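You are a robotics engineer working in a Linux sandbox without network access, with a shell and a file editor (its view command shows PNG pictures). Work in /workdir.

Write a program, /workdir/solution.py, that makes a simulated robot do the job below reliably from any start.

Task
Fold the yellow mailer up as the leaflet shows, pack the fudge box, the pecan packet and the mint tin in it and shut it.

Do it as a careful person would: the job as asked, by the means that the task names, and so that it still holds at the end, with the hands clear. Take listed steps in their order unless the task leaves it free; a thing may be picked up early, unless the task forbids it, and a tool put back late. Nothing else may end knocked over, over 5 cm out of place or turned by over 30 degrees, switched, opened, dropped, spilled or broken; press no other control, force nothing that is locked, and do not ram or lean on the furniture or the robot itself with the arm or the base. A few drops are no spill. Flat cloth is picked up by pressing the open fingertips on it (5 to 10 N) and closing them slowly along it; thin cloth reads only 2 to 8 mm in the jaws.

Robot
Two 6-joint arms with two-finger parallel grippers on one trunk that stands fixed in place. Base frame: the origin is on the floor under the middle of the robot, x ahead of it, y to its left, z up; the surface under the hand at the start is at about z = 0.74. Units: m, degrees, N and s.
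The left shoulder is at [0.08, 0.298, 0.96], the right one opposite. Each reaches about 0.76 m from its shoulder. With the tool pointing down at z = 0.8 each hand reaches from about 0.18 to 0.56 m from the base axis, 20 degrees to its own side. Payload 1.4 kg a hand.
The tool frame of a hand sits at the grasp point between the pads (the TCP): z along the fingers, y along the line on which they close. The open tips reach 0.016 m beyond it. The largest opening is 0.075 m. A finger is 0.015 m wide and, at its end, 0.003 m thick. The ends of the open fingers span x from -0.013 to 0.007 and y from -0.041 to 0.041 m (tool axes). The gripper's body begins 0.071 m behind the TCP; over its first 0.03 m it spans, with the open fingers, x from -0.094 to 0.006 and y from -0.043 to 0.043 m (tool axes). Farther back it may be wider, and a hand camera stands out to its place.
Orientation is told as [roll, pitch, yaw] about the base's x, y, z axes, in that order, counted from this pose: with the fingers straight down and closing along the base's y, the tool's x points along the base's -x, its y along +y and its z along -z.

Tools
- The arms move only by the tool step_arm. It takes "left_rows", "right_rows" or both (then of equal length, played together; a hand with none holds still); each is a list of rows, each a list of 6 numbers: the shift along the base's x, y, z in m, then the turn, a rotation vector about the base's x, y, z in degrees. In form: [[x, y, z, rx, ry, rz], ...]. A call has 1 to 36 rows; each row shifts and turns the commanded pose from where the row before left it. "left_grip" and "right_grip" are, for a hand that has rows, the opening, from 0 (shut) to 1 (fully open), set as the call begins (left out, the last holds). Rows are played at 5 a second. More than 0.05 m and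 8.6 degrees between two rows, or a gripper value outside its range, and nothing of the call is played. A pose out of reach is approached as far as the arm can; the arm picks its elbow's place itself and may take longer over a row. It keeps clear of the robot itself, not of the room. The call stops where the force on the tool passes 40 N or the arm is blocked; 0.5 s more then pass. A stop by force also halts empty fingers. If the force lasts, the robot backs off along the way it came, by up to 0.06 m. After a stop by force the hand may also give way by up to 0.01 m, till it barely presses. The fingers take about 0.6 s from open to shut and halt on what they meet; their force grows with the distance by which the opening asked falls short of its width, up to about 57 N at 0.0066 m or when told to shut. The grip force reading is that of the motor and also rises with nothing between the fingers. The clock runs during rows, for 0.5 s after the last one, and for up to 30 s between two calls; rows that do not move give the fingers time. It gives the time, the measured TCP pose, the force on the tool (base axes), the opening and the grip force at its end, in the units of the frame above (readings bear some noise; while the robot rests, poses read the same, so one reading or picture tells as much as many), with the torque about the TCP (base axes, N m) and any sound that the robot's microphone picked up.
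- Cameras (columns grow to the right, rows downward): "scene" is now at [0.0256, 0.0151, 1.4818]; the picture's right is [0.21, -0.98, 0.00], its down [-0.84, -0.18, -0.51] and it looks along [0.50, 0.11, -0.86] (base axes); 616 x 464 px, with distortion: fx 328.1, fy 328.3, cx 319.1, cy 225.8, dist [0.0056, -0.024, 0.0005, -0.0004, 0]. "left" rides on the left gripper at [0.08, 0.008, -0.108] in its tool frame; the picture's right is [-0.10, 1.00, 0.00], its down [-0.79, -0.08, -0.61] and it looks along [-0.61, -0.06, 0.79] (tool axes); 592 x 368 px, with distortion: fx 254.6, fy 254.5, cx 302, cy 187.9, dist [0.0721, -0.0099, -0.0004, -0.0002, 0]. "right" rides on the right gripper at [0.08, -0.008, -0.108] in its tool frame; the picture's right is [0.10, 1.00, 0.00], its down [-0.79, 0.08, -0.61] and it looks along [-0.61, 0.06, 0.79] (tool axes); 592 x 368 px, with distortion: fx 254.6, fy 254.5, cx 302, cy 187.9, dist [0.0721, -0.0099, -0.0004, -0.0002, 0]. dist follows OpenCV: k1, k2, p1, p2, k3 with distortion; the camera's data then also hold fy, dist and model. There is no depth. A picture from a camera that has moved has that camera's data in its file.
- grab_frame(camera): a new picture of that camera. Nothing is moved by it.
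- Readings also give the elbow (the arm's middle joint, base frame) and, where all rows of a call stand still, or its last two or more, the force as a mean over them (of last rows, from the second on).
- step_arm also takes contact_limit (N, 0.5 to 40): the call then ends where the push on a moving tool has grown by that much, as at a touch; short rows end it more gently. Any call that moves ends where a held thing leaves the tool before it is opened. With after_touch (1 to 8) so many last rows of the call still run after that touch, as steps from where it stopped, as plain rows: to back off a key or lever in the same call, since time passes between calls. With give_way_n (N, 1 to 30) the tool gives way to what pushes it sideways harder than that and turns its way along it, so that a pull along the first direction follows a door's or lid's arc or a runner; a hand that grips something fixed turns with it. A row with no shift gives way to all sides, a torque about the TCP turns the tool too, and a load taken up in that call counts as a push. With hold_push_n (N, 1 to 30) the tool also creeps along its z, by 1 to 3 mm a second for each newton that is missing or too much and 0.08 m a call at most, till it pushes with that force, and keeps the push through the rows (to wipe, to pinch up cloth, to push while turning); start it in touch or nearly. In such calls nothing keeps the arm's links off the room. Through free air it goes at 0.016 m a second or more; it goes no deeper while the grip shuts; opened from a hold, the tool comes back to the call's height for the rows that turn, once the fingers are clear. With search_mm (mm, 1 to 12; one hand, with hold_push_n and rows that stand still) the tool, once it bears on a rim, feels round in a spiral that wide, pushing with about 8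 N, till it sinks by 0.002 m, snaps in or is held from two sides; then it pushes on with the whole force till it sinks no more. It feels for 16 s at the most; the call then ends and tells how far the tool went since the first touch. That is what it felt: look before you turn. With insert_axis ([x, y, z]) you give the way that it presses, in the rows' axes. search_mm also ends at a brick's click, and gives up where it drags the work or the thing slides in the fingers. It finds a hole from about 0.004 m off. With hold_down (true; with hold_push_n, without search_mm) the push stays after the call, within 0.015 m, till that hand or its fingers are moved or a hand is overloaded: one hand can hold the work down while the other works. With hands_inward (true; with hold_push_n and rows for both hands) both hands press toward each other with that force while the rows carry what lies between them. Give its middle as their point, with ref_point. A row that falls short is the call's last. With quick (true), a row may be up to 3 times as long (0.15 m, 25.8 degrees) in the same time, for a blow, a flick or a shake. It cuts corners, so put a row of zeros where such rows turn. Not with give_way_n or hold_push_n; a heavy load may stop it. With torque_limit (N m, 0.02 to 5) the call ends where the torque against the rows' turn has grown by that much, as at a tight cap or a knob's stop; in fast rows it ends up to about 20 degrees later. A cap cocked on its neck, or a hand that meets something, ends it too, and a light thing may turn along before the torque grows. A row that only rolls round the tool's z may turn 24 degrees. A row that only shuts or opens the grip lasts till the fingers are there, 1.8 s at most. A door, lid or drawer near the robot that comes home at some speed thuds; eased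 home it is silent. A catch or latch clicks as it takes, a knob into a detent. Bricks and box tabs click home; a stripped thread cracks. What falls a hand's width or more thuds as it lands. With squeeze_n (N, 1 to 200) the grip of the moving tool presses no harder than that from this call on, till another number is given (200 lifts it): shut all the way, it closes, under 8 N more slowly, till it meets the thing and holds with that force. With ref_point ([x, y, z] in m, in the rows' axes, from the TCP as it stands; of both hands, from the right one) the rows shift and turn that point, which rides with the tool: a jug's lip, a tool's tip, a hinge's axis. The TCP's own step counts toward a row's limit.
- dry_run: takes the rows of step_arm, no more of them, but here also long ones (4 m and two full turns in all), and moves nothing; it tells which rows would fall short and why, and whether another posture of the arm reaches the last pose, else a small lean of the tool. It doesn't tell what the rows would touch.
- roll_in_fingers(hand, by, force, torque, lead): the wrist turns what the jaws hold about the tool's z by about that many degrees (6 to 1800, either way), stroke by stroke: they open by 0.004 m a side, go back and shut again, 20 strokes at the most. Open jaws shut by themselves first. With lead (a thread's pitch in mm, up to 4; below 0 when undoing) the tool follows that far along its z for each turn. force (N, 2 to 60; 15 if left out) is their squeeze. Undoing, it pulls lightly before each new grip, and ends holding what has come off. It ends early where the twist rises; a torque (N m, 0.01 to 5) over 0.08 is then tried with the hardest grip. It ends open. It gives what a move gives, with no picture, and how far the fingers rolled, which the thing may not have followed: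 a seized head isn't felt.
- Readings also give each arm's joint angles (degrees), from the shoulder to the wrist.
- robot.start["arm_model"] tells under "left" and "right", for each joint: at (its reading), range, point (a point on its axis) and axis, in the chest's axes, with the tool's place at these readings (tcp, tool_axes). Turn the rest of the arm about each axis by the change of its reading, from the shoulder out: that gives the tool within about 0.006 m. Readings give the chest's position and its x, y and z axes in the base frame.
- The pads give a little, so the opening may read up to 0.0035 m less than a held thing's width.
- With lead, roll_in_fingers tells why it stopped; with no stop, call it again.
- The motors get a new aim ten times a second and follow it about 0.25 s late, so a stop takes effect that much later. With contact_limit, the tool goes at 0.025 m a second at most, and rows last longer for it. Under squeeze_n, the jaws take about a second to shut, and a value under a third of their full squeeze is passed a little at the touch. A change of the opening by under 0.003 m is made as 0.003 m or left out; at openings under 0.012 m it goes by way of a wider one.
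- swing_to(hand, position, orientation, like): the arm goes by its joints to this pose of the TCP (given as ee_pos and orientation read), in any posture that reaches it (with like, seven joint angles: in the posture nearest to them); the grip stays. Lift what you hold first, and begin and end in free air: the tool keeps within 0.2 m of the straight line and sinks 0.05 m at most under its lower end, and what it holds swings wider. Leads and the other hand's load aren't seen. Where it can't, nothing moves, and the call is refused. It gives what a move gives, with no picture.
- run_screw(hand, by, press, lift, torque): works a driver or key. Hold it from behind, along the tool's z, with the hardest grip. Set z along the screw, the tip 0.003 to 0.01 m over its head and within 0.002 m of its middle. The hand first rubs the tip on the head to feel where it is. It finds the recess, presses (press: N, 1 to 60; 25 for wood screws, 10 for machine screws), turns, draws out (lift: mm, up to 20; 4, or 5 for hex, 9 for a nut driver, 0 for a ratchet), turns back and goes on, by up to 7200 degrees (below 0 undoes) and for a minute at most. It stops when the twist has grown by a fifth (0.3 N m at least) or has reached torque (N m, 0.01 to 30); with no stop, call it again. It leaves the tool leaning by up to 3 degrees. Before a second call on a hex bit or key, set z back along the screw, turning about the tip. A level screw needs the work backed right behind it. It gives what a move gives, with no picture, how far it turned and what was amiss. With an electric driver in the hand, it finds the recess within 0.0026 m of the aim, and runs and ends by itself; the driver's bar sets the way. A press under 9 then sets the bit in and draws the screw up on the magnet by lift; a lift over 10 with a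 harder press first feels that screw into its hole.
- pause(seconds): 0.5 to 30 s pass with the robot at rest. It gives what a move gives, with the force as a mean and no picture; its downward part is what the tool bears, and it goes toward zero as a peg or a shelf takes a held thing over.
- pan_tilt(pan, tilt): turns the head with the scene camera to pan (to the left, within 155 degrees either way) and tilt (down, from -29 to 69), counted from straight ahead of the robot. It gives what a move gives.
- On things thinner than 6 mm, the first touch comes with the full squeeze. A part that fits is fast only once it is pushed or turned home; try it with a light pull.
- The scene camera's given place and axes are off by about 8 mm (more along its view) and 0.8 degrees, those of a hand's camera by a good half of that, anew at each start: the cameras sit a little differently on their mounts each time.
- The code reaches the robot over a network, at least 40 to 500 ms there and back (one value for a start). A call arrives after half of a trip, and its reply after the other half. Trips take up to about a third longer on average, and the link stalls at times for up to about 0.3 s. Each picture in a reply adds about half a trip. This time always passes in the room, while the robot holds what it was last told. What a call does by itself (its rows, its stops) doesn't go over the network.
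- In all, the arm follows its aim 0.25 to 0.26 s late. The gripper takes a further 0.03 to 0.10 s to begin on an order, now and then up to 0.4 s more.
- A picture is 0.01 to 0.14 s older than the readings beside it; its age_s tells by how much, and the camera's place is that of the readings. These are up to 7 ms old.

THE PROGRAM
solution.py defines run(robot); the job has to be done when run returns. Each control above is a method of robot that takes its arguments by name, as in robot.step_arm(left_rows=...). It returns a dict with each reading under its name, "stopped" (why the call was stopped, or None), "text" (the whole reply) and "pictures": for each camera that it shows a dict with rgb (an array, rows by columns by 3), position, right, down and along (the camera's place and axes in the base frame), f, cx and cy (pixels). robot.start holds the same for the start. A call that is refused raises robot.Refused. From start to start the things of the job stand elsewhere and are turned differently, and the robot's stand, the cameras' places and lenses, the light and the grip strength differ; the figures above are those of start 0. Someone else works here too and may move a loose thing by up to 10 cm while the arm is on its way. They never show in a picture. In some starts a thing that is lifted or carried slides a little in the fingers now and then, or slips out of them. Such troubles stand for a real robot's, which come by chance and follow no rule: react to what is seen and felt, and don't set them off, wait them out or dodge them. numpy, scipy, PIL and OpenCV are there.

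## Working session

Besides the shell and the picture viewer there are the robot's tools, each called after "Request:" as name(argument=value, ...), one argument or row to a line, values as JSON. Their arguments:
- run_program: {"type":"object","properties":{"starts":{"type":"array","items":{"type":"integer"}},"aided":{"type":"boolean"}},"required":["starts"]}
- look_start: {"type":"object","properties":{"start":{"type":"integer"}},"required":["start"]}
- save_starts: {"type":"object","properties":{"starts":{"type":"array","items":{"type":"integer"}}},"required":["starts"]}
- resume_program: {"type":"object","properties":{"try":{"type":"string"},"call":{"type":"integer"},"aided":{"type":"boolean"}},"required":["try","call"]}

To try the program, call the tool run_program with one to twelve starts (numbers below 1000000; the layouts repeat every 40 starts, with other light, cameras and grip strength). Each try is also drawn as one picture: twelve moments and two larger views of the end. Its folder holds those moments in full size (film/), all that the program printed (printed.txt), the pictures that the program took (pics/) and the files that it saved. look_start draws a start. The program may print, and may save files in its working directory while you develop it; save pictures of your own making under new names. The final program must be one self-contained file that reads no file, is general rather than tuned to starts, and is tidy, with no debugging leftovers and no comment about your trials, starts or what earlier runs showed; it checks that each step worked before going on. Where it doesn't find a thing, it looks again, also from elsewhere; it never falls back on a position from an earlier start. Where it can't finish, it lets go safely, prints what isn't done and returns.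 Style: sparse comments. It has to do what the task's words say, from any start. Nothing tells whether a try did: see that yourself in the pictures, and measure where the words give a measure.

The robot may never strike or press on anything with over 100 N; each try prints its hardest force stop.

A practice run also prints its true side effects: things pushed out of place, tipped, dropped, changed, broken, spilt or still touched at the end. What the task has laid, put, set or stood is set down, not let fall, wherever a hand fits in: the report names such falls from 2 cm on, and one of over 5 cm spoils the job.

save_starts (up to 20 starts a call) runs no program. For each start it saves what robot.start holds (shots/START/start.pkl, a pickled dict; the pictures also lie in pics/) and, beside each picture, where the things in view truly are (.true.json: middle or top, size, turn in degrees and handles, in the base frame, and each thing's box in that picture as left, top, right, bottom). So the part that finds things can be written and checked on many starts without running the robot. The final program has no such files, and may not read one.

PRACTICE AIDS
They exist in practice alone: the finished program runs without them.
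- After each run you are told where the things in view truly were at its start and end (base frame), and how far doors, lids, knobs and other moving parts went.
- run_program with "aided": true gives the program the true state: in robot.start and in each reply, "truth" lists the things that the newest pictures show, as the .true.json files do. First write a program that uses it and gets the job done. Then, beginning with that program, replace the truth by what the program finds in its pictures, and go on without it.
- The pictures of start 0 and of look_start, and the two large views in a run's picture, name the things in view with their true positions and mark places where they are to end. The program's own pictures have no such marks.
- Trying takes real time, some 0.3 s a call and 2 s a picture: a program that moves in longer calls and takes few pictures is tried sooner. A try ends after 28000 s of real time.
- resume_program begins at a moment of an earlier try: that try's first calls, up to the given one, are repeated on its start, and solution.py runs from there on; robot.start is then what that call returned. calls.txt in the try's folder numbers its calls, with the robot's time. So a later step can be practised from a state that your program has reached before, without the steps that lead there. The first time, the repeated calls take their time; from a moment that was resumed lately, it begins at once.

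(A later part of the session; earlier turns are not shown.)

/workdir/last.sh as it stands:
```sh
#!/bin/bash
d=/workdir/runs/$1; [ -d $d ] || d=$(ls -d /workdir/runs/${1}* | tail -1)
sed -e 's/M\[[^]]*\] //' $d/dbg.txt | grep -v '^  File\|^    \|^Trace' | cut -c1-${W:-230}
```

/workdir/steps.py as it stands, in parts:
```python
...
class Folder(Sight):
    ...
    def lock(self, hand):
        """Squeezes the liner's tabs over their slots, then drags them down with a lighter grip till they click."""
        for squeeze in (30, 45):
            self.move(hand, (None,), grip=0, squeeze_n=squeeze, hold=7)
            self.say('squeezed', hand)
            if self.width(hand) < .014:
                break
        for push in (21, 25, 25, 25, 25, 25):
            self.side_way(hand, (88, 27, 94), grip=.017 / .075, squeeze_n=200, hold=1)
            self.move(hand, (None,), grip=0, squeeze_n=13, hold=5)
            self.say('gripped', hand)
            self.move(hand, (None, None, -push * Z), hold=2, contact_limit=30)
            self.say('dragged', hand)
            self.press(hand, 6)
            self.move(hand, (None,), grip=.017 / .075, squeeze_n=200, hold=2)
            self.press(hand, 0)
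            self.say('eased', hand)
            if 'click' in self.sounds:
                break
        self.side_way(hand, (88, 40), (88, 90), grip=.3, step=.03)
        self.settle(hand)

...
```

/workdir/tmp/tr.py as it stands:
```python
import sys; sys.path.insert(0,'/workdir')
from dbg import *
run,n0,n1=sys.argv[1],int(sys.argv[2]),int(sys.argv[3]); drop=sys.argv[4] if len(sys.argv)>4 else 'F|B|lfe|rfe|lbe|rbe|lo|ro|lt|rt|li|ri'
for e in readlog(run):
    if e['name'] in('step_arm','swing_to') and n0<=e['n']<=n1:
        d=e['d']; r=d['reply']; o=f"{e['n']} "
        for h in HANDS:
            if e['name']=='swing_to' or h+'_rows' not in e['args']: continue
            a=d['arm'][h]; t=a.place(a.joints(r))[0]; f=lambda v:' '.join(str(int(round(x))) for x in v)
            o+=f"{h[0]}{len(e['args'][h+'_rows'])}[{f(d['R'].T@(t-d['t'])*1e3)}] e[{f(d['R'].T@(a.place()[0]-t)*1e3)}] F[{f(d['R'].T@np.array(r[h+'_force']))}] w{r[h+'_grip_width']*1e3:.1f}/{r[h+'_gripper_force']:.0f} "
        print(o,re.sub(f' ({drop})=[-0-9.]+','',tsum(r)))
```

```bash
cd /workdir && python3 tmp/tr.py 105_start10 548 612 'F|B|lfe|rfe|lbe|rbe|lo|ro|lt|rt|li|ri|lw|rw' | cut -c1-150; echo ...;  python3 tmp/tr.py 105_start10 735 775 'F|B|lfe|rfe|lbe|rbe|lo|ro|lt|rt|li|ri|lw|rw' | cut -c1-150; W=170 ./last.sh 105_start10 | sed -n '275,420p' | grep -v follow
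```

```text
548 r14[136 -130 168] e[-1 0 2] F[1 -1 0] w17.9/0  M[0.448, 0.008, 0.741] y-87 t0 L=61 
549 r5[154 -20 151] e[-2 0 2] F[1 -3 0] w75.0/0  M[0.448, 0.008, 0.741] y-87 t0 L=61 
550  M[0.448, 0.008, 0.741] y-87 t0 L=61 
552 r4[133 -132 170] e[2 2 0] F[1 0 0] w75.0/0  M[0.448, 0.008, 0.741] y-87 t0 L=61 
553 r22[-10 -66 175] e[-2 2 4] F[0 1 1] w0.0/40  M[0.448, 0.008, 0.741] y-87 t0 L=61 
554  M[0.448, 0.008, 0.741] y-87 t0 L=61 
555 r20[-5 -79 45] e[-7 0 2] F[5 -7 7] w0.0/40  M[0.449, 0.008, 0.742] y-87 t0 L=86 T=49 
556 r6[-13 -134 101] e[1 -1 -1] F[-1 0 -1] w0.0/40  M[0.449, 0.008, 0.741] y-87 t0 L=63 T=22 
557 r23[135 -132 169] e[0 2 1] F[-1 0 -1] w0.0/40  M[0.449, 0.008, 0.741] y-87 t0 L=63 T=22 
558 r5[153 -22 151] e[0 2 2] F[1 -1 0] w75.0/0  M[0.449, 0.008, 0.741] y-87 t0 L=63 T=22 
559  M[0.449, 0.008, 0.741] y-87 t0 L=63 T=22 
561 r4[134 -131 171] e[1 1 -1] F[0 1 2] w75.0/0  M[0.449, 0.008, 0.741] y-87 t0 L=63 T=22 
562 r22[10 -135 141] e[-2 2 3] F[-1 2 0] w0.0/44  M[0.449, 0.008, 0.741] y-87 t0 L=63 T=22 
563  M[0.449, 0.008, 0.741] y-87 t0 L=63 T=22 
564 r6[-9 -109 90] e[-3 4 3] F[2 -3 1] w0.0/44  M[0.449, 0.008, 0.741] y-87 t0 L=63 T=23 
565 r1[-9 -108 88] e[-3 5 4] F[2 -6 1] w0.0/44  M[0.449, 0.008, 0.741] y-87 t0 L=63 T=25 
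566 r1[-9 -103 88] e[-5 5 6] F[3 -7 2] w0.0/44  M[0.449, 0.008, 0.741] y-87 t0 L=58 T=39 
567 r2[-9 -101 80] e[-7 6 7] F[4 -7 1] w0.0/45  M[0.449, 0.009, 0.741] y-87 t0 L=58 T=47 
568 r2[-9 -96 71] e[-9 2 8] F[3 -7 2] w0.0/45  M[0.449, 0.009, 0.741] y-87 t0 L=57 T=59 
569 r2[-10 -82 71] e[-11 -12 1] F[2 -6 1] w0.0/44  M[0.449, 0.009, 0.741] y-87 t0 L=51 T=74 
570 r2[-12 -78 73] e[-10 -21 -6] F[2 -3 2] w0.0/45  M[0.449, 0.009, 0.741] y-87 t0 L=49 T=79 
571 r2[-13 -75 71] e[-9 -26 -10] F[1 -2 2] w0.0/44  M[0.449, 0.009, 0.741] y-87 t0 L=49 T=82 
572 r1[-13 -73 69] e[-8 -29 -13] F[1 -2 2] w0.0/44  M[0.449, 0.009, 0.741] y-87 t0 L=49 T=85 
573 r1[-13 -71 68] e[-8 -29 -13] F[2 -4 3] w0.0/44  M[0.449, 0.009, 0.741] y-87 t0 L=49 T=86 
574 r1[-14 -72 68] e[-6 -25 -11] F[2 -4 0] w0.0/44  M[0.449, 0.009, 0.741] y-87 t0 L=49 T=86 
575 r2[-14 -72 68] e[-5 -19 -8] F[1 -4 -1] w0.0/44  M[0.449, 0.009, 0.741] y-87 t0 L=48 T=87 
576 r2[-14 -61 74] e[-4 -19 -10] F[2 -5 1] w0.0/44  M[0.449, 0.009, 0.741] y-87 t0 L=42 T=98 
577 r2[-13 -55 73] e[-3 -19 -9] F[2 -5 2] w0.0/44  M[0.449, 0.008, 0.742] y-86 t0 L=40 T=103 
578 r13[-11 -120 125] e[-1 0 0] F[-2 1 0] w0.0/44  M[0.449, 0.008, 0.741] y-86 t0 L=34 T=55 
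579 r22[134 -130 169] e[1 0 1] F[-1 1 0] w0.0/44  M[0.449, 0.008, 0.741] y-86 t0 L=35 T=55 
580 r5[156 -20 151] e[-4 0 3] F[0 -2 0] w75.0/0  M[0.449, 0.008, 0.741] y-86 t0 L=35 T=55 
581  M[0.449, 0.008, 0.741] y-86 t0 L=35 T=55 
583 r4[134 -129 170] e[1 -1 0] F[0 1 1] w75.0/0  M[0.449, 0.008, 0.741] y-86 t0 L=35 
584 r4[29 -28 214] e[-1 0 2] F[1 -2 0] w54.0/0  M[0.449, 0.008, 0.741] y-86 t0 L=35 T=55 
585  M[0.449, 0.008, 0.741] y-86 t0 L=35 T=55 
586 r6[20 -24 171] e[-2 2 2] F[0 0 0] w54.0/0  M[0.449, 0.008, 0.741] y-86 t0 L=35 T=55 
587 r2[20 -23 166] e[-2 0 0] F[0 0 1] w54.0/0  M[0.449, 0.008, 0.741] y-86 t0 L=35 T=56 
588 r2[19 -24 161] e[-2 -1 -2] F[0 -1 1] w54.0/0  M[0.449, 0.008, 0.741] y-86 t0 L=36 T=61 
589 r2[19 -26 150] e[-3 0 1] F[1 -1 2] w54.0/0  M[0.449, 0.008, 0.741] y-86 t0 L=40 T=67 
590 r2[19 -26 143] e[-3 -1 -1] F[1 -1 2] w54.0/0  M[0.449, 0.008, 0.741] y-86 t0 L=42 T=72 
591 r2[19 -29 131] e[-4 -1 0] F[2 -1 2] w54.0/1  M[0.449, 0.008, 0.741] y-86 t0 L=46 T=77 
592 r2[19 -29 121] e[-5 -1 1] F[1 -1 2] w54.0/0  M[0.449, 0.008, 0.741] y-86 t0 L=50 T=83 
593 r2[20 -28 110] e[-7 -1 3] F[2 -2 2] w54.0/1  M[0.449, 0.008, 0.741] y-86 t0 L=55 T=89 
594 r1[21 -26 103] e[-9 2 6] F[3 -4 2] w54.3/1  M[0.449, 0.008, 0.741] y-86 t0 L=58 T=93 
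595 r2[20 -22 101] e[-11 4 7] F[2 -5 2] w54.3/2  M[0.449, 0.008, 0.741] y-86 t0 L=58 T=100 
596 r2[20 -21 98] e[-12 11 9] F[3 -8 4] w54.3/1  M[0.449, 0.008, 0.741] y-86 t0 L=59 T=101 
597 r2[20 -22 92] e[-14 18 11] F[4 -8 7] w54.6/4  M[0.449, 0.008, 0.741] y-86 t0 L=62 T=99 
598 r1[20 -22 92] e[-15 22 9] F[6 -11 10] w54.9/6  M[0.449, 0.008, 0.741] y-86 t0 L=62 T=99 
599 r1[20 -22 91] e[-17 24 7] F[7 -10 14] w55.2/7  M[0.449, 0.008, 0.741] y-86 t0 L=62 T=99 
600 r2[18 -22 90] e[-16 21 3] F[5 -9 16] w55.7/9  M[0.449, 0.008, 0.741] y-86 t0 L=63 T=98 
601 r2[17 -28 74] e[-16 22 12] F[0 -1 3] w54.6/4  M[0.449, 0.008, 0.741] y-85 t0 L=84 T=70 
602 l3[31 93 6] e[-1 1 -3] F[-3 0 17] w0.0/43  M[0.449, 0.008, 0.741] y-85 t0 L=84 T=70 
603 r2[18 -27 73] e[-16 21 13] F[2 -5 7] w53.8/0  M[0.45, 0.008, 0.741] y-85 t0 L=86 T=52 
604 r7[35 -44 165] e[3 -3 -2] F[-1 0 1] w54.0/0  M[0.449, 0.008, 0.741] y-85 t0 L=64 T=52 
605 r4[136 -132 171] e[-1 2 -1] F[0 0 0] w54.0/0  M[0.449, 0.008, 0.741] y-85 t0 L=64 
606 r5[155 -22 152] e[-3 2 2] F[0 -3 0] w75.0/0  M[0.449, 0.008, 0.741] y-85 t0 L=64 
607  M[0.449, 0.008, 0.741] y-85 t0 L=64 
609 r4[136 -131 169] e[-1 1 1] F[0 1 1] w75.0/0  M[0.449, 0.008, 0.741] y-85 t0 L=64 T=52 
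610 r22[11 -133 107] e[-3 4 6] F[1 -1 1] w0.0/44  M[0.449, 0.008, 0.741] y-85 t0 L=64 T=52 
611  M[0.449, 0.008, 0.741] y-85 t0 L=64 T=52 
612 r6[-12 -103 62] e[0 1 2] F[1 -1 1] w0.0/45  M[0.449, 0.008, 0.741] y-85 t0 L=64 T=52 
...
735  M[0.448, 0.002, 0.741] y-77 t0 L=38 T=59 
737 r4[135 -131 172] e[0 1 -2] F[0 1 1] w74.5/0  M[0.448, 0.002, 0.741] y-77 t0 L=38 
738 r4[31 -39 205] e[-3 4 2] F[1 -1 0] w53.5/0  M[0.448, 0.002, 0.741] y-77 t0 L=38 T=59 
739  M[0.448, 0.002, 0.741] y-77 t0 L=38 T=59 
740 r6[20 -29 163] e[-2 1 2] F[1 0 1] w53.5/0  M[0.448, 0.002, 0.741] y-77 t0 L=38 T=59 
741 r2[19 -27 158] e[-1 -1 0] F[0 -1 1] w53.5/0  M[0.448, 0.002, 0.741] y-77 t0 L=38 T=59 
742 r2[19 -28 150] e[-2 -1 0] F[0 -1 2] w53.5/0  M[0.448, 0.002, 0.741] y-77 t0 L=40 T=65 
743 r2[19 -28 143] e[-3 0 1] F[0 -1 2] w53.5/0  M[0.448, 0.002, 0.741] y-77 t0 L=41 T=72 
744 r2[19 -29 133] e[-4 -1 1] F[1 -2 2] w53.5/1  M[0.448, 0.002, 0.741] y-77 t0 L=44 T=79 
745 r2[20 -29 122] e[-5 -1 1] F[1 -2 4] w53.5/1  M[0.448, 0.002, 0.741] y-77 t0 L=48 T=85 
746 r2[20 -28 112] e[-6 -2 1] F[2 -3 3] w53.8/1  M[0.448, 0.002, 0.741] y-77 t0 L=52 T=92 
747 r2[20 -26 105] e[-8 0 4] F[3 -4 0] w53.8/1  M[0.448, 0.002, 0.741] y-77 t0 L=55 T=97 
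748 r2[21 -19 102] e[-10 0 5] F[2 -5 1] w53.8/1  M[0.448, 0.002, 0.741] y-77 t0 L=55 T=107 
749 r2[20 -14 99] e[-11 1 5] F[3 -6 1] w53.8/1  M[0.448, 0.002, 0.741] y-77 t0 L=56 T=114 
750 r1[19 -15 93] e[-12 3 6] F[3 -4 2] w53.8/1  M[0.448, 0.002, 0.741] y-77 t0 L=59 T=114 
751 r1[18 -17 87] e[-12 4 10] F[0 -2 3] w53.8/1  M[0.448, 0.002, 0.741] y-77 t0 L=63 T=114 
752 r1[18 -18 86] e[-12 3 12] F[0 -1 4] w53.8/2  M[0.448, 0.002, 0.741] y-77 t0 L=64 T=113 
753 r2[20 -21 81] e[-14 1 15] F[0 -2 3] w54.0/3  M[0.448, 0.002, 0.741] y-77 t0 L=71 T=107 
754 r2[19 -22 84] e[-14 -4 12] F[2 -1 4] w54.0/3  M[0.448, 0.002, 0.741] y-77 t0 L=72 T=104 
755 r7[37 -36 173] e[2 -6 1] F[0 0 0] w53.5/0  M[0.448, 0.002, 0.741] y-77 t0 L=72 T=104 
756 r4[135 -130 170] e[0 0 0] F[0 2 1] w53.5/0  M[0.448, 0.002, 0.741] y-77 t0 L=72 T=104 
757 r5[153 -22 153] e[-1 2 0] F[0 -2 -1] w74.5/0  M[0.448, 0.002, 0.741] y-77 t0 L=72 T=104 
758  M[0.448, 0.002, 0.741] y-77 t0 L=72 T=104 
760 r4[134 -132 169] e[1 2 1] F[0 1 0] w74.5/0  M[0.448, 0.002, 0.741] y-77 t0 L=72 T=104 
761 r22[-10 -31 130] e[-2 3 5] F[1 1 1] w0.0/45  M[0.448, 0.002, 0.741] y-77 t0 L=72 T=104 
762  M[0.448, 0.002, 0.741] y-77 t0 L=72 T=104 
763 r15[-6 -40 64] e[-6 6 6] F[3 -2 13] w0.0/44  M[0.448, 0.002, 0.741] y-77 t0 L=92 T=88 
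764 r7[-8 -31 144] e[2 -9 -10] F[-1 0 -1] w0.0/44  M[0.448, 0.002, 0.741] y-77 t0 L=92 T=88 
765 r22[134 -132 169] e[1 2 1] F[-1 2 1] w0.0/44  M[0.448, 0.002, 0.741] y-77 t0 L=92 T=88 
766 r5[153 -21 152] e[-1 1 1] F[1 -3 1] w75.0/0  M[0.448, 0.002, 0.741] y-77 t0 L=92 T=88 
767  M[0.448, 0.002, 0.741] y-77 t0 L=92 T=88 
769 r4[134 -131 172] e[1 1 -2] F[-1 1 1] w75.0/0  M[0.448, 0.002, 0.741] y-77 t0 L=92 T=88 
770 l10[-1 107 105] e[-1 -6 1] F[0 0 0] w0.0/45  M[0.447, 0.002, 0.741] y-77 t0 L=92 T=88 
771 l18[-476 -125 262] e[-1 1 -2] F[-2 1 1] w0.0/44 r18[414 -264 262] e[-1 1 -2] F[0 1 0] w75.0/0  M[0.447, 0.002, 0.741] y-77 t0 
[546] planted l[29 90 7] e[1 -3 -4] F[0 -1 13] w0.0/42  | y-87 t0 F=90 B=91 lbe=90 lo=89.6 lt=92.6 li=86.8 ro=89.6 rt=93.1 ri=86.3 L=61 lw=88 rw=88 
[552] 1017s lid 62.58504069166119 -0.8295537451426153 [-2.87 -7.22  0.  ] 1.3770030208863062 0.9656587336658039
[552] looked  | y-87 t0 F=90 B=91 lo=89.6 lt=92.6 ro=89.6 rt=93.1 ri=86.3 L=61 lw=88 rw=88 
[555] bent l[31 94 6] e[-1 0 -3] F[-1 2 15] w0.0/42 r[-5 -79 45] e[-7 0 2] F[5 -7 7] w0.0/40  | y-87 t0 F=91 B=91 lo=89.6 lt=92.6 ro=89.6 rt=93.0 ri=86.4 L=86 lw=89 rw=89
[561] 1040s lid 65.67191542946048 21.062779257145902 [-2.52  1.14  0.  ] 0.8244036463152469 0.9607474291447203
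[561] looked  | y-87 t0 F=91 B=91 lo=89.6 lt=92.6 ro=89.6 rt=93.0 ri=86.4 L=63 lw=88 rw=88 T=22 
[564] before r[-9 -109 90] e[-3 4 3] F[2 -3 1] w0.0/44  | y-87 t0 F=91 B=91 lo=89.6 lt=92.6 ro=89.6 rt=93.0 ri=86.4 L=63 lw=88 rw=88 T=23 
[583] 1074s lid 36.10053432757285 56.12008435251466 [-3.08 -0.57  0.  ] 2.5694342000983568 0.9336489730594826
[583] looked  | y-86 t0 F=91 B=91 lfe=90 lo=89.6 lt=92.5 li=86.8 ro=89.6 rt=93.0 ri=86.4 L=35 lw=87 rw=87 
[586] before r[20 -24 171] e[-2 2 2] F[0 0 0] w54.0/0  | y-86 t0 F=91 B=91 lo=89.6 lt=92.5 li=86.8 ro=89.6 rt=93.0 ri=86.4 L=35 lw=87 rw=87 T=55 
  <601> stopped in row 1 (right hand): the held thing left the tool; the commanded pose is now the measured one
[609] 1104s lid 65.99509473841621 50.58355267278117 [-1.39  1.1   0.  ] 2.2179911228433298 0.9644222668654008
[609] looked  | y-85 t0 F=91 B=91 lo=89.6 lt=92.5 ro=89.6 rt=92.9 ri=86.5 L=64 lw=88 rw=88 T=52 
[612] before r[-12 -103 62] e[0 1 2] F[1 -1 1] w0.0/45  | y-85 t0 F=91 B=91 lo=89.6 lt=92.5 ro=89.6 rt=92.9 ri=86.5 L=64 lw=88 rw=88 T=52 
[630] 1136s lid 33.00711253228699 58.84300198957787 [-0.91  0.19  0.  ] 3.881729332805108 0.9153040112127078
[630] looked  | y-84 t0 F=91 B=91 lfe=90 lo=89.6 lt=92.4 li=86.9 ro=89.6 rt=92.9 ri=86.5 L=32 lw=87 rw=86 
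[633] before r[19 -18 176] e[-1 0 1] F[1 1 0] w54.0/0  | y-84 t0 F=91 B=91 lo=89.6 lt=92.4 li=86.9 ro=89.6 rt=92.9 ri=86.5 L=32 lw=87 rw=86 T=57 
  <649> stopped in row 1 (right hand): the held thing left the tool; the commanded pose is now the measured one
[657] 1167s lid 66.21961598172904 55.176971894756576 [-0.85  0.35  0.  ] 3.5967391796483383 0.964769647696477
[657] looked  | y-84 t0 F=91 B=91 lo=89.6 lt=92.4 ro=89.6 rt=92.8 ri=86.6 L=64 lw=88 rw=88 T=56 
[660] before r[-12 -100 59] e[0 1 0] F[0 -1 1] w0.0/44  | y-84 t0 F=91 B=91 lo=89.6 lt=92.4 ro=89.6 rt=92.8 ri=86.6 L=64 lw=88 rw=88 T=56 
[677] 1198s lid 37.12722385263878 59.13401563843012 [0.72 0.63 0.  ] 5.641070154158726 0.9227855671473187
[677] looked  | y-82 t0 F=91 B=91 lfe=90 lo=89.6 lt=92.3 li=87.0 ro=89.6 rt=92.7 ri=86.6 L=36 lw=87 rw=87 
[680] before r[20 -25 168] e[-2 1 1] F[1 0 1] w53.8/0  | y-82 t0 F=91 B=91 lo=89.6 lt=92.3 li=87.0 ro=89.6 rt=92.7 ri=86.6 L=36 lw=87 rw=87 T=58 
  <695> stopped in row 1 (right hand): the held thing left the tool; the commanded pose is now the measured one
  <697> right hand out of reach, approached as far as the arm can: row 1 (row 1: the arm would meet the other arm; short by 0.006 m and 1.0 degrees)
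[707] see q0.97 err(0.5,0.3,-0.1) moved 5/7 L~79 T~63 | y-80 t0 
[707] 1235s STEP shut
[711] planted l[28 90 6] e[2 -3 -3] F[-2 -2 16] w0.0/44  | y-79 t0 F=91 B=91 lfe=90 lo=89.6 lt=92.1 li=87.2 ro=89.6 rt=92.6 ri=86.8 L=64 lw=88 rw=88 
[717] 1257s lid 65.95356685398832 57.63754302620127 [-4.47 -8.44  0.  ] 1.6851193925045749 0.9707118553605978
[717] looked  | y-79 t0 F=91 B=91 lo=89.6 lt=92.1 li=87.2 ro=89.6 rt=92.6 ri=86.8 L=64 lw=88 rw=88 T=58 
[720] before r[-11 -97 57] e[-1 -1 0] F[0 -2 0] w0.0/40  | y-79 t0 F=91 B=91 lo=89.6 lt=92.1 li=87.2 ro=89.6 rt=92.6 ri=86.8 L=64 lw=88 rw=88 T=59 
[737] 1288s lid 39.36007662521343 59.533405135710495 [-1.29  3.27  0.  ] 3.4447702582970834 0.9364185110663984
[737] looked  | y-77 t0 F=91 B=91 lfe=90 lo=89.6 lt=92.1 li=87.2 ro=89.6 rt=92.5 ri=86.8 L=38 lw=88 rw=88 
[740] before r[20 -29 163] e[-2 1 2] F[1 0 1] w53.5/0  | y-77 t0 F=91 B=91 lo=89.6 lt=92.1 li=87.2 ro=89.6 rt=92.5 ri=86.8 L=38 lw=88 rw=88 T=59 
[760] 1315s lid 74.43529546632291 98.74972333340797 [-1.42  1.03  0.  ] 3.026824050615673 0.9710603662672395
[760] looked  | y-77 t0 F=90 B=91 lo=89.6 lt=92.1 li=87.3 ro=89.6 rt=92.5 ri=86.9 L=72 lw=89 rw=89 T=104 
[763] shut l[28 92 6] e[2 -1 -3] F[-2 0 16] w0.0/45 r[-6 -40 64] e[-6 6 6] F[3 -2 13] w0.0/44  | y-77 t0 F=89 B=91 lo=89.6 lt=92.0 li=87.3 ro=89.6 rt=92.4 ri=86.9 L=92 lw
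[769] 1336s lid 86.8842919866096 84.78585609437877 [-1.3   0.14  0.  ] 2.856173069099526 0.9660939289805269
```

```bash
cd /workdir && for r in 105_start22 105_start10 105_start5 105_start11 105_start2 105_start6 105_start8 105_start17; do echo $r; grep -h "squeezed\|gripped\|dragged\|click" runs/$r/dbg.txt | sed -e 's/|.*//' -e 's/ e\[[^]]*\]//' | awk '{printf "%s; ", $0} END {print ""}' | sed -e 's/squeezed/\nSQ/g' -e 's/gripped [lr]\[[^]]*\] F\[[^]]*\]/G/g' -e 's/dragged/D/g' -e 's/\[[0-9]*\] //g' -e 's/  */ /g' | cut -c1-420; done
```

```text
105_start22

SQ l[-93 -9 20] F[-5 1 2] w10.9/28 ; G w9.9/15 ; D l[-93 -16 19] F[0 3 14] w9.7/14 ; G w9.2/28 ; D l[-94 -24 17] F[-1 2 16] w9.2/28 ; G w9.5/26 ; D l[-95 -26 16] F[-3 2 17] w9.5/25 ; G w9.5/25 ; D l[-95 -26 16] F[-1 3 17] w9.2/25 ; G w9.5/27 ; D l[-95 -26 17] F[-3 2 17] w9.2/27 ; G w9.9/9 ; D l[-95 -26 17] F[-3 1 18] w9.2/34 ; 
SQ l[-90 -10 24] F[-5 0 4] w3.4/30 ; G w3.4/13 ; D l[-90 -18 23] F[0 2 16] w3.4/14 ; G w2.9/14 ; D l[-91 -27 19] F[-1 1 20] w3.2/15 ; G w3.2/13 ; D l[-93 -30 18] F[0 1 19] w3.2/13 ; G w3.4/10 ; D l[-93 -31 14] F[0 3 16] w3.4/9 ; G w3.2/13 ; D l[-92 -27 16] F[0 1 17] w3.2/14 ; G w3.2/13 ; D l[-93 -28 17] F[0 2 18] w3.2/14 ; 
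SQ l[-90 -12 23] F[-3 1 2] w3.2/30 ; G w3.2/13 ; D l[-92 -23 19] F[-2 1 14] w3.4/14 ; G w3.2/13 ; D l[-91 -28 18] F[0 2 18] w3.4/13 ; G w3.2/13 ; D l[-91 -27 18] F[0 1 17] w3.2/14 ; G w3.2/13 ; D l[-92 -27 18] F[0 1 18] w3.4/14 ; G w3.2/14 ; D l[-92 -28 17] F[-1 0 18] w3.2/14 ; G w3.2/13 ; D l[-92 -27 17] F[-2 2 17] w3.4/14 ; 
105_start10

SQ l[-92 -8 24] F[-4 -1 4] w10.9/27 ; G w9.5/27 ; D l[-93 -15 23] F[-2 2 16] w9.2/26 ; G w9.5/18 ; D l[-94 -23 20] F[-2 2 20] w9.5/17 ; G w9.5/12 ; <337> heard: click, click; D l[-94 -23 20] F[-1 3 18] w9.5/11 ; 
SQ r[90 -6 27] F[4 0 4] w9.8/31 ; G w9.5/16 ; D r[91 -20 20] F[1 1 14] w9.5/15 ; G w9.5/14 ; <376> heard: click, click; D r[92 -26 17] F[0 2 17] w9.5/14 ; 
105_start5

SQ l[-92 -7 24] F[-6 0 3] w10.2/29 ; G w9.3/26 ; D l[-94 -14 22] F[-2 3 14] w9.1/26 ; G w9.6/10 ; D l[-96 -25 18] F[-2 4 16] w9.4/10 ; <321> heard: click, click; G w9.6/12 ; D l[-96 -24 16] F[-1 4 16] w9.4/11 ; 
SQ r[88 -7 26] F[3 0 5] w9.6/33 ; G w9.6/9 ; <355> heard: click, click; D r[90 -20 18] F[-1 3 12] w9.6/10 ; 
105_start11

SQ l[-94 -8 23] F[-4 1 3] w11.1/27 ; G w10.0/12 ; <340> heard: click, click; D l[-95 -16 22] F[-1 4 12] w9.7/11 ; 
SQ r[88 -4 27] F[4 0 4] w10.3/28 ; G w9.7/14 ; <373> heard: click, click; D r[92 -17 20] F[0 3 14] w9.5/13 ; 
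105_start2

SQ l[-93 -8 23] F[-4 -1 3] w11.2/27 ; G w10.3/10 ; <309> heard: click, click; D l[-93 -22 17] F[0 3 11] w9.9/9 ; 
SQ r[89 -5 27] F[5 -1 5] w10.1/30 ; G w9.2/29 ; D r[88 -20 18] F[0 3 14] w9.0/29 ; G w9.5/13 ; D r[88 -25 16] F[-1 2 12] w9.5/13 ; G w9.5/13 ; D r[89 -26 16] F[-1 3 13] w9.5/13 ; G w9.5/12 ; D r[89 -26 15] F[-1 2 13] w9.5/12 ; G w9.5/11 ; <366> heard: click, click; D r[89 -28 15] F[-1 3 16] w9.5/11 ; 
105_start6

SQ l[-94 -9 23] F[-6 -2 3] w11.2/27 ; G w10.0/12 ; <323> heard: click, click; D l[-96 -19 21] F[-1 2 13] w10.0/10 ; 
SQ r[90 -5 26] F[4 0 5] w9.8/30 ; G w9.0/31 ; D r[89 -14 22] F[1 1 15] w8.8/30 ; G w9.4/12 ; D r[90 -23 18] F[1 2 15] w9.4/11 ; <363> heard: click, click; 
105_start8

105_start17

SQ l[-88 -12 22] F[-5 0 3] w3.5/32 ; G w3.4/12 ; D l[-92 -21 21] F[1 1 16] w3.5/12 ; G w3.4/12 ; D l[-93 -27 18] F[0 3 17] w3.5/12 ; G w3.4/12 ; D l[-94 -26 17] F[-2 3 16] w3.4/12 ; G w3.4/12 ; D l[-94 -26 18] F[0 2 18] w3.5/13 ; G w3.4/12 ; D l[-94 -26 18] F[0 2 17] w3.4/12 ; G w3.4/12 ; D l[-95 -27 17] F[-1 3 17] w3.5/13 ; 
SQ l[-88 -14 21] F[-5 0 4] w3.5/32 ; G w3.2/13 ; D l[-92 -23 20] F[-1 2 16] w3.4/14 ; G w3.4/12 ; D l[-92 -26 17] F[-1 2 18] w3.5/13 ; G w2.9/24 ; D l[-93 -26 17] F[-1 1 17] w3.1/24 ; G w3.2/13 ; D l[-93 -26 18] F[-1 2 19] w3.4/14 ; G w2.9/27 ; D l[-94 -28 16] F[-1 2 17] w3.4/13 ; G w3.4/12 ; D l[-93 -26 17] F[-1 2 18] w3.5/14 ; 
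SQ l[-89 -8 22] F[-3 0 3] w11.5/20 ; G w9.7/9 ; D l[-92 -18 20] F[0 3 13] w9.7/9 ; G w9.5/9 ; D l[-94 -26 14] F[0 3 14] w9.8/11 ; G w9.5/9 ; D l[-93 -26 14] F[-1 3 13] w9.9/11 ; G w9.7/8 ; D l[-94 -25 12] F[1 4 14] w9.9/10 ; G w9.1/27 ; D l[-94 -23 16] F[-2 1 17] w9.2/28 ; G w9.1/26 ; D l[-94 -25 16] F[-1 1 17] w9.2/26 ; 
```

```bash
cd /workdir && grep -n "STEP\|TROUBLE" runs/105_start22/dbg.txt | cut -c1-150 | tail -12; python3 tmp/tr.py 105_start22 318 385 'rfe|rbe|ro|rt|ri|lw|rw|L|T' | cut -c1-175 | sed -e 's/M\[0\./M[./'
```

```text
163:[351] 662s TROUBLE not locked left
193:[405] 769s TROUBLE not locked left
223:[459] 874s TROUBLE not locked left
224:[459] 874s TROUBLE fold_left_side the left side does not lock close_side
226:[469] 888s STEP fold_left_side
229:[473] 898s TROUBLE fold_left_side the mailer has moved hold_front>take>near>approach
231:[475] 899s STEP fold_left_side
234:[479] 910s TROUBLE fold_left_side the mailer has moved hold_front>take>near>approach
236:[481] 911s STEP fold_left_side
239:[485] 922s TROUBLE fold_left_side the mailer has moved hold_front>take>near>approach
241:[487] 923s STEP fold_left_side
244:[491] 934s TROUBLE fold_left_side the mailer has moved hold_front>take>near>approach
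318 l2[-91 -21 20] e[3 6 7] F[-1 1 0] w17.4/1  M[.407, 0.008, 0.741] y-89 t0 F=89 B=91 lfe=90 lbe=90 lo=90.1 lt=53 li=119.3 
319 l6[-94 -20 21] e[6 6 6] F[-3 -1 0] w9.5/26  M[.407, 0.008, 0.742] y-89 t0 F=89 B=91 lfe=90 lbe=90 lo=90.4 lt=58 li=121.3 
320 l11[-95 -26 16] e[7 11 11] F[-3 2 17] w9.5/25  M[.407, 0.008, 0.741] y-89 t0 F=89 B=91 lfe=90 lbe=90 lo=90.4 lt=60 li=120.0 
321 l8[-94 -21 19] e[6 7 8] F[-2 0 3] w9.2/25  M[.407, 0.008, 0.741] y-89 t0 F=89 B=91 lfe=90 lbe=90 lo=90.4 lt=60 li=119.9 
322 l3[-94 -22 19] e[6 8 8] F[0 1 0] w17.2/0  M[.407, 0.008, 0.741] y-89 t0 F=89 B=91 lfe=90 lbe=90 lo=90.2 lt=56 li=119.1 
323 l3[-91 -20 21] e[3 6 6] F[-1 0 0] w17.4/1  M[.407, 0.008, 0.741] y-89 t0 F=89 B=91 lfe=90 lbe=90 lo=90.1 lt=53 li=119.0 
324 l2[-91 -20 21] e[3 6 6] F[-1 0 0] w17.4/1  M[.407, 0.008, 0.741] y-89 t0 F=89 B=91 lfe=90 lbe=90 lo=90.1 lt=53 li=119.0 
325 l6[-94 -20 21] e[6 6 6] F[-3 0 0] w9.5/25  M[.407, 0.008, 0.742] y-89 t0 F=89 B=91 lfe=90 lbe=90 lo=90.4 lt=58 li=121.3 
326 l11[-95 -26 16] e[7 12 11] F[-1 3 17] w9.2/25  M[.408, 0.008, 0.741] y-89 t0 F=89 B=91 lfe=90 lbe=90 lo=90.4 lt=60 li=120.0 
327 l8[-94 -21 20] e[6 7 7] F[-3 -1 3] w9.2/25  M[.408, 0.008, 0.741] y-89 t0 F=89 B=91 lfe=90 lbe=90 lo=90.4 lt=60 li=119.9 
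328 l3[-94 -21 20] e[6 7 7] F[0 1 1] w17.2/0  M[.408, 0.008, 0.741] y-89 t0 F=89 B=91 lfe=90 lbe=90 lo=90.2 lt=56 li=119.1 
329 l3[-93 -20 21] e[5 6 6] F[0 0 0] w17.4/0  M[.408, 0.008, 0.741] y-89 t0 F=89 B=91 lfe=90 lbe=90 lo=90.2 lt=54 li=119.3 
330 l2[-93 -20 21] e[5 6 6] F[0 0 -2] w17.4/1  M[.408, 0.008, 0.741] y-89 t0 F=89 B=91 lfe=90 lbe=90 lo=90.1 lt=54 li=119.3 
331 l6[-95 -20 22] e[7 6 5] F[-2 0 1] w9.5/27  M[.408, 0.008, 0.742] y-89 t0 F=89 B=91 lfe=90 lbe=90 lo=90.4 lt=58 li=121.3 
332 l11[-95 -26 17] e[7 11 10] F[-3 2 17] w9.2/27  M[.408, 0.008, 0.741] y-89 t0 F=89 B=91 lfe=90 lbe=90 lo=90.4 lt=59 li=120.2 
333 l8[-95 -21 20] e[7 7 7] F[-1 1 3] w9.2/27  M[.408, 0.008, 0.741] y-89 t0 F=89 B=91 lfe=90 lbe=90 lo=90.4 lt=60 li=120.1 
334 l3[-94 -22 20] e[6 7 7] F[1 2 2] w17.2/0  M[.408, 0.009, 0.741] y-89 t0 F=89 B=91 lfe=90 lbe=90 lo=90.2 lt=56 li=118.9 
335 l3[-94 -20 21] e[6 6 6] F[1 0 -1] w17.2/0  M[.408, 0.009, 0.741] y-89 t0 F=89 B=91 lfe=90 lbe=90 lo=90.2 lt=56 li=118.9 
336 l2[-94 -20 22] e[6 5 5] F[0 0 -2] w17.2/1  M[.408, 0.009, 0.741] y-89 t0 F=89 B=91 lfe=90 lbe=90 lo=90.2 lt=55 li=118.9 
337 l6[-95 -20 22] e[7 6 5] F[-2 0 0] w9.9/9  M[.408, 0.009, 0.742] y-89 t0 F=89 B=91 lfe=90 lbe=90 lo=90.4 lt=59 li=120.2 
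338 l11[-95 -26 17] e[7 12 10] F[-3 1 18] w9.2/34  M[.408, 0.009, 0.741] y-89 t0 F=89 B=91 lfe=90 lbe=90 lo=90.4 lt=60.5 li=119.2 
339 l8[-95 -21 20] e[7 7 7] F[-3 -1 1] w9.0/34  M[.408, 0.009, 0.741] y-89 t0 F=89 B=91 lfe=90 lbe=90 lo=90.4 lt=60.4 li=119.2 
340 l3[-95 -21 20] e[7 7 7] F[0 1 1] w17.2/0  M[.408, 0.009, 0.741] y-89 t0 F=89 B=91 lfe=90 lbe=90 lo=90.2 lt=57 li=118.7 
341 l3[-92 -20 22] e[4 6 5] F[0 1 0] w17.2/0  M[.408, 0.009, 0.741] y-89 t0 F=89 B=91 lfe=90 lbe=90 lo=90.1 lt=53 li=118.9 
342 l3[-87 -20 91] e[-1 -2 -1] F[1 0 0] w22.3/0  M[.408, 0.013, 0.742] y-88 t1 F=89 B=91 lfe=86 lbe=87 lo=54 lt=34 li=73.8 
343  M[.408, 0.013, 0.742] y-88 t0 F=89 B=91 lfe=86 lbe=87 lo=51 lt=34 li=72.3 
344 l5[-88 -23 91] e[2 1 -1] F[-2 -1 -1] w4.6/0  M[.407, 0.013, 0.742] y-88 t0 F=89 B=91 lfe=85 lbe=87 lo=51 lt=34 li=72.3 
345 l2[-88 -23 78] e[2 1 2] F[0 1 1] w4.6/0  M[.407, 0.013, 0.742] y-88 t0 F=89 B=91 lfe=85 lbe=87 lo=50 lt=36 li=81.4 
346 l1[-88 -22 74] e[3 1 1] F[-1 -1 1] w4.4/0  M[.407, 0.013, 0.741] y-88 t0 F=89 B=91 lfe=85 lbe=87 lo=50 lt=36 li=83.6 
347 l1[-87 -22 74] e[4 1 -3] F[-2 -2 6] w4.4/0  M[.407, 0.013, 0.741] y-88 t0 F=89 B=91 lfe=86 lbe=87 lo=50 lt=36 li=83.6 
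348 l6[-86 -25 70] e[4 4 -2] F[-1 -3 24] w4.4/0  M[.407, 0.013, 0.741] y-88 t0 F=89 B=91 lfe=88 lbe=88 lo=52 lt=29 li=90.5 
349 l8[-85 -19 114] e[-2 -6 -3] F[0 0 -1] w4.6/0  M[.407, 0.013, 0.741] y-88 t0 F=89 B=91 lfe=85 lo=51 lt=31 li=72.3 
350 l6[-221 -20 149] e[6 -2 1] F[0 2 0] w4.6/0  M[.407, 0.013, 0.741] y-88 t0 F=89 B=91 lt=31 li=72.2 
353 l5[-214 -32 53] e[-1 10 7] F[0 1 1] w0.0/45  M[.407, 0.013, 0.741] y-88 t0 F=89 B=91 lfe=85 lo=51 lt=31 li=72.2 
354  M[.407, 0.013, 0.741] y-88 t0 F=89 B=91 lo=51 lt=31 li=72.2 
355 l12[-84 -21 92] e[-6 -1 0] F[-2 -2 0] w0.0/46  M[.407, 0.013, 0.741] y-88 t0 F=89 B=91 lfe=85 lbe=87 lo=51 lt=31 li=72.2 
356 l2[-87 -23 92] e[-1 1 0] F[-2 -2 0] w44.3/0  M[.407, 0.013, 0.741] y-88 t0 F=89 B=91 lfe=85 lbe=87 lo=51 lt=32 li=72.3 
357 l6[-85 -25 66] e[5 3 -16] F[-3 -7 13] w44.5/1  M[.407, 0.013, 0.741] y-88 t0 F=89 B=91 lfe=85 lbe=87 lo=49 lt=39 li=81.3 
358 l9[-96 -14 21] e[10 2 -2] F[0 1 2] w44.3/1  M[.408, 0.013, 0.741] y-88 t0 F=89 B=91 lfe=84 lbe=84 lo=8 lt=50 li=119.7 
359 l8[-90 -10 24] e[4 -2 -5] F[-5 0 4] w3.4/30  M[.409, 0.014, 0.743] y-89 t1 F=89 B=90 lfe=91 lbe=89 lo=21 lt=50 li=123.8 
360 l2[-87 -11 27] e[-1 -3 0] F[2 1 0] w17.4/0  M[.408, 0.014, 0.742] y-88 t0 F=89 B=90 lfe=89 lbe=85 lo=13 lt=46 li=117.8 
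361 l6[-90 -13 27] e[2 -2 0] F[-1 1 -1] w3.4/13  M[.407, 0.015, 0.742] y-88 t0 F=89 B=90 lfe=92 lbe=80 lo=18 lt=34 li=71.8 
362 l9[-90 -18 23] e[2 4 4] F[0 2 16] w3.4/14  M[.407, 0.015, 0.741] y-87 t0 F=89 B=90 lfe=92 lbe=80 lo=20 lt=34 li=71.8 
363 l6[-89 -14 25] e[1 0 2] F[-1 1 5] w3.4/14  M[.407, 0.015, 0.741] y-87 t0 F=89 B=90 lfe=92 lbe=80 lo=20 lt=34 li=71.8 
364 l3[-95 -25 22] e[7 10 5] F[-1 0 1] w17.4/0  M[.407, 0.015, 0.741] y-87 t0 F=89 B=90 lfe=79 lbe=80 lo=20 lt=33 li=70.5 
365 l3[-95 -23 23] e[7 9 4] F[-1 -1 -1] w17.4/0  M[.407, 0.015, 0.741] y-87 t0 F=89 B=90 lfe=80 lbe=80 lo=21 lt=33 li=70.4 
366 l2[-95 -23 23] e[7 9 4] F[0 -1 0] w17.4/0  M[.407, 0.015, 0.741] y-87 t0 F=89 B=89 lfe=80 lbe=80 lo=21 lt=33 li=70.3 
367 l6[-90 -21 24] e[2 7 3] F[-2 0 0] w2.9/14  M[.407, 0.015, 0.742] y-88 t0 F=89 B=89 lfe=93 lbe=80 lo=21 lt=33 li=70.3 
368 l11[-91 -27 19] e[3 13 8] F[-1 1 20] w3.2/15  M[.407, 0.015, 0.741] y-87 t0 F=89 B=89 lfe=93 lbe=80 lo=22 lt=33 li=70.3 
369 l8[-90 -23 22] e[2 8 5] F[-1 0 3] w3.2/15  M[.407, 0.015, 0.741] y-87 t0 F=89 B=89 lfe=93 lbe=80 lo=22 lt=33 li=70.3 
370 l3[-92 -26 21] e[4 12 6] F[0 1 1] w17.2/0  M[.407, 0.015, 0.741] y-87 t0 F=89 B=89 lfe=82 lbe=80 lo=22 lt=33 li=70.3 
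371 l3[-93 -25 22] e[5 10 5] F[-1 -1 -1] w17.2/0  M[.407, 0.015, 0.741] y-87 t0 F=89 B=89 lfe=82 lbe=80 lo=22 lt=33 li=70.3 
372 l2[-93 -24 22] e[5 10 5] F[-1 0 -1] w17.2/1  M[.407, 0.015, 0.742] y-87 t0 F=89 B=89 lfe=82 lbe=80 lo=22 lt=33 li=70.3 
373 l6[-91 -23 24] e[3 9 3] F[-1 -1 0] w3.2/13  M[.407, 0.016, 0.742] y-87 t0 F=89 B=89 lfe=93 lbe=80 lo=22 lt=33 li=70.3 
374 l11[-93 -30 18] e[5 16 9] F[0 1 19] w3.2/13  M[.407, 0.016, 0.741] y-87 t0 F=89 B=89 lfe=93 lbe=79 lo=22 lt=33 li=70.3 
375 l8[-91 -25 21] e[3 11 6] F[-1 -1 3] w3.2/13  M[.407, 0.016, 0.741] y-87 t0 F=89 B=89 lfe=93 lbe=79 lo=22 lt=33 li=70.3 
376 l3[-92 -26 21] e[4 12 6] F[-1 0 2] w17.2/0  M[.407, 0.016, 0.741] y-87 t0 F=89 B=89 lfe=83 lbe=79 lo=22 lt=33 li=70.3 
377 l3[-94 -24 22] e[6 10 5] F[0 -1 -1] w17.2/0  M[.407, 0.016, 0.741] y-87 t0 F=89 B=89 lfe=82 lbe=79 lo=22 lt=33 li=70.3 
378 l2[-94 -24 22] e[6 10 5] F[-1 -1 -1] w17.2/0  M[.407, 0.016, 0.741] y-87 t0 F=89 B=89 lfe=82 lbe=79 lo=22 lt=33 li=70.2 
379 l6[-91 -23 23] e[3 9 4] F[-1 -2 0] w3.4/10  M[.407, 0.016, 0.742] y-87 t0 F=89 B=89 lfe=93 lbe=79 lo=22 lt=33 li=70.2 
380 l11[-93 -31 14] e[5 16 13] F[0 3 16] w3.4/9  M[.407, 0.016, 0.741] y-87 t0 F=89 B=89 lfe=93 lbe=78 lo=22 lt=33 li=70.2 
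381 l8[-92 -25 18] e[4 10 9] F[0 1 2] w3.4/9  M[.407, 0.016, 0.741] y-87 t0 F=89 B=89 lfe=93 lbe=78 lo=22 lt=33 li=70.2 
382 l3[-93 -25 18] e[5 11 9] F[0 1 0] w17.2/0  M[.407, 0.016, 0.741] y-87 t0 F=89 B=89 lfe=83 lbe=78 lo=22 lt=33 li=69.9 
383 l3[-94 -23 19] e[6 9 8] F[0 0 -1] w17.2/0  M[.407, 0.017, 0.741] y-87 t0 F=89 B=88 lfe=82 lbe=78 lo=22 lt=33 li=69.1 
384 l2[-94 -23 19] e[6 8 8] F[-1 0 -1] w17.2/0  M[.407, 0.017, 0.741] y-87 t0 F=89 B=88 lfe=82 lbe=78 lo=22 lt=33 li=69.0 
385 l6[-92 -21 21] e[4 6 6] F[-2 -1 0] w3.2/13  M[.407, 0.017, 0.742] y-87 t0 F=89 B=88 lfe=93 lbe=78 lo=22 lt=33 li=69.0 
```

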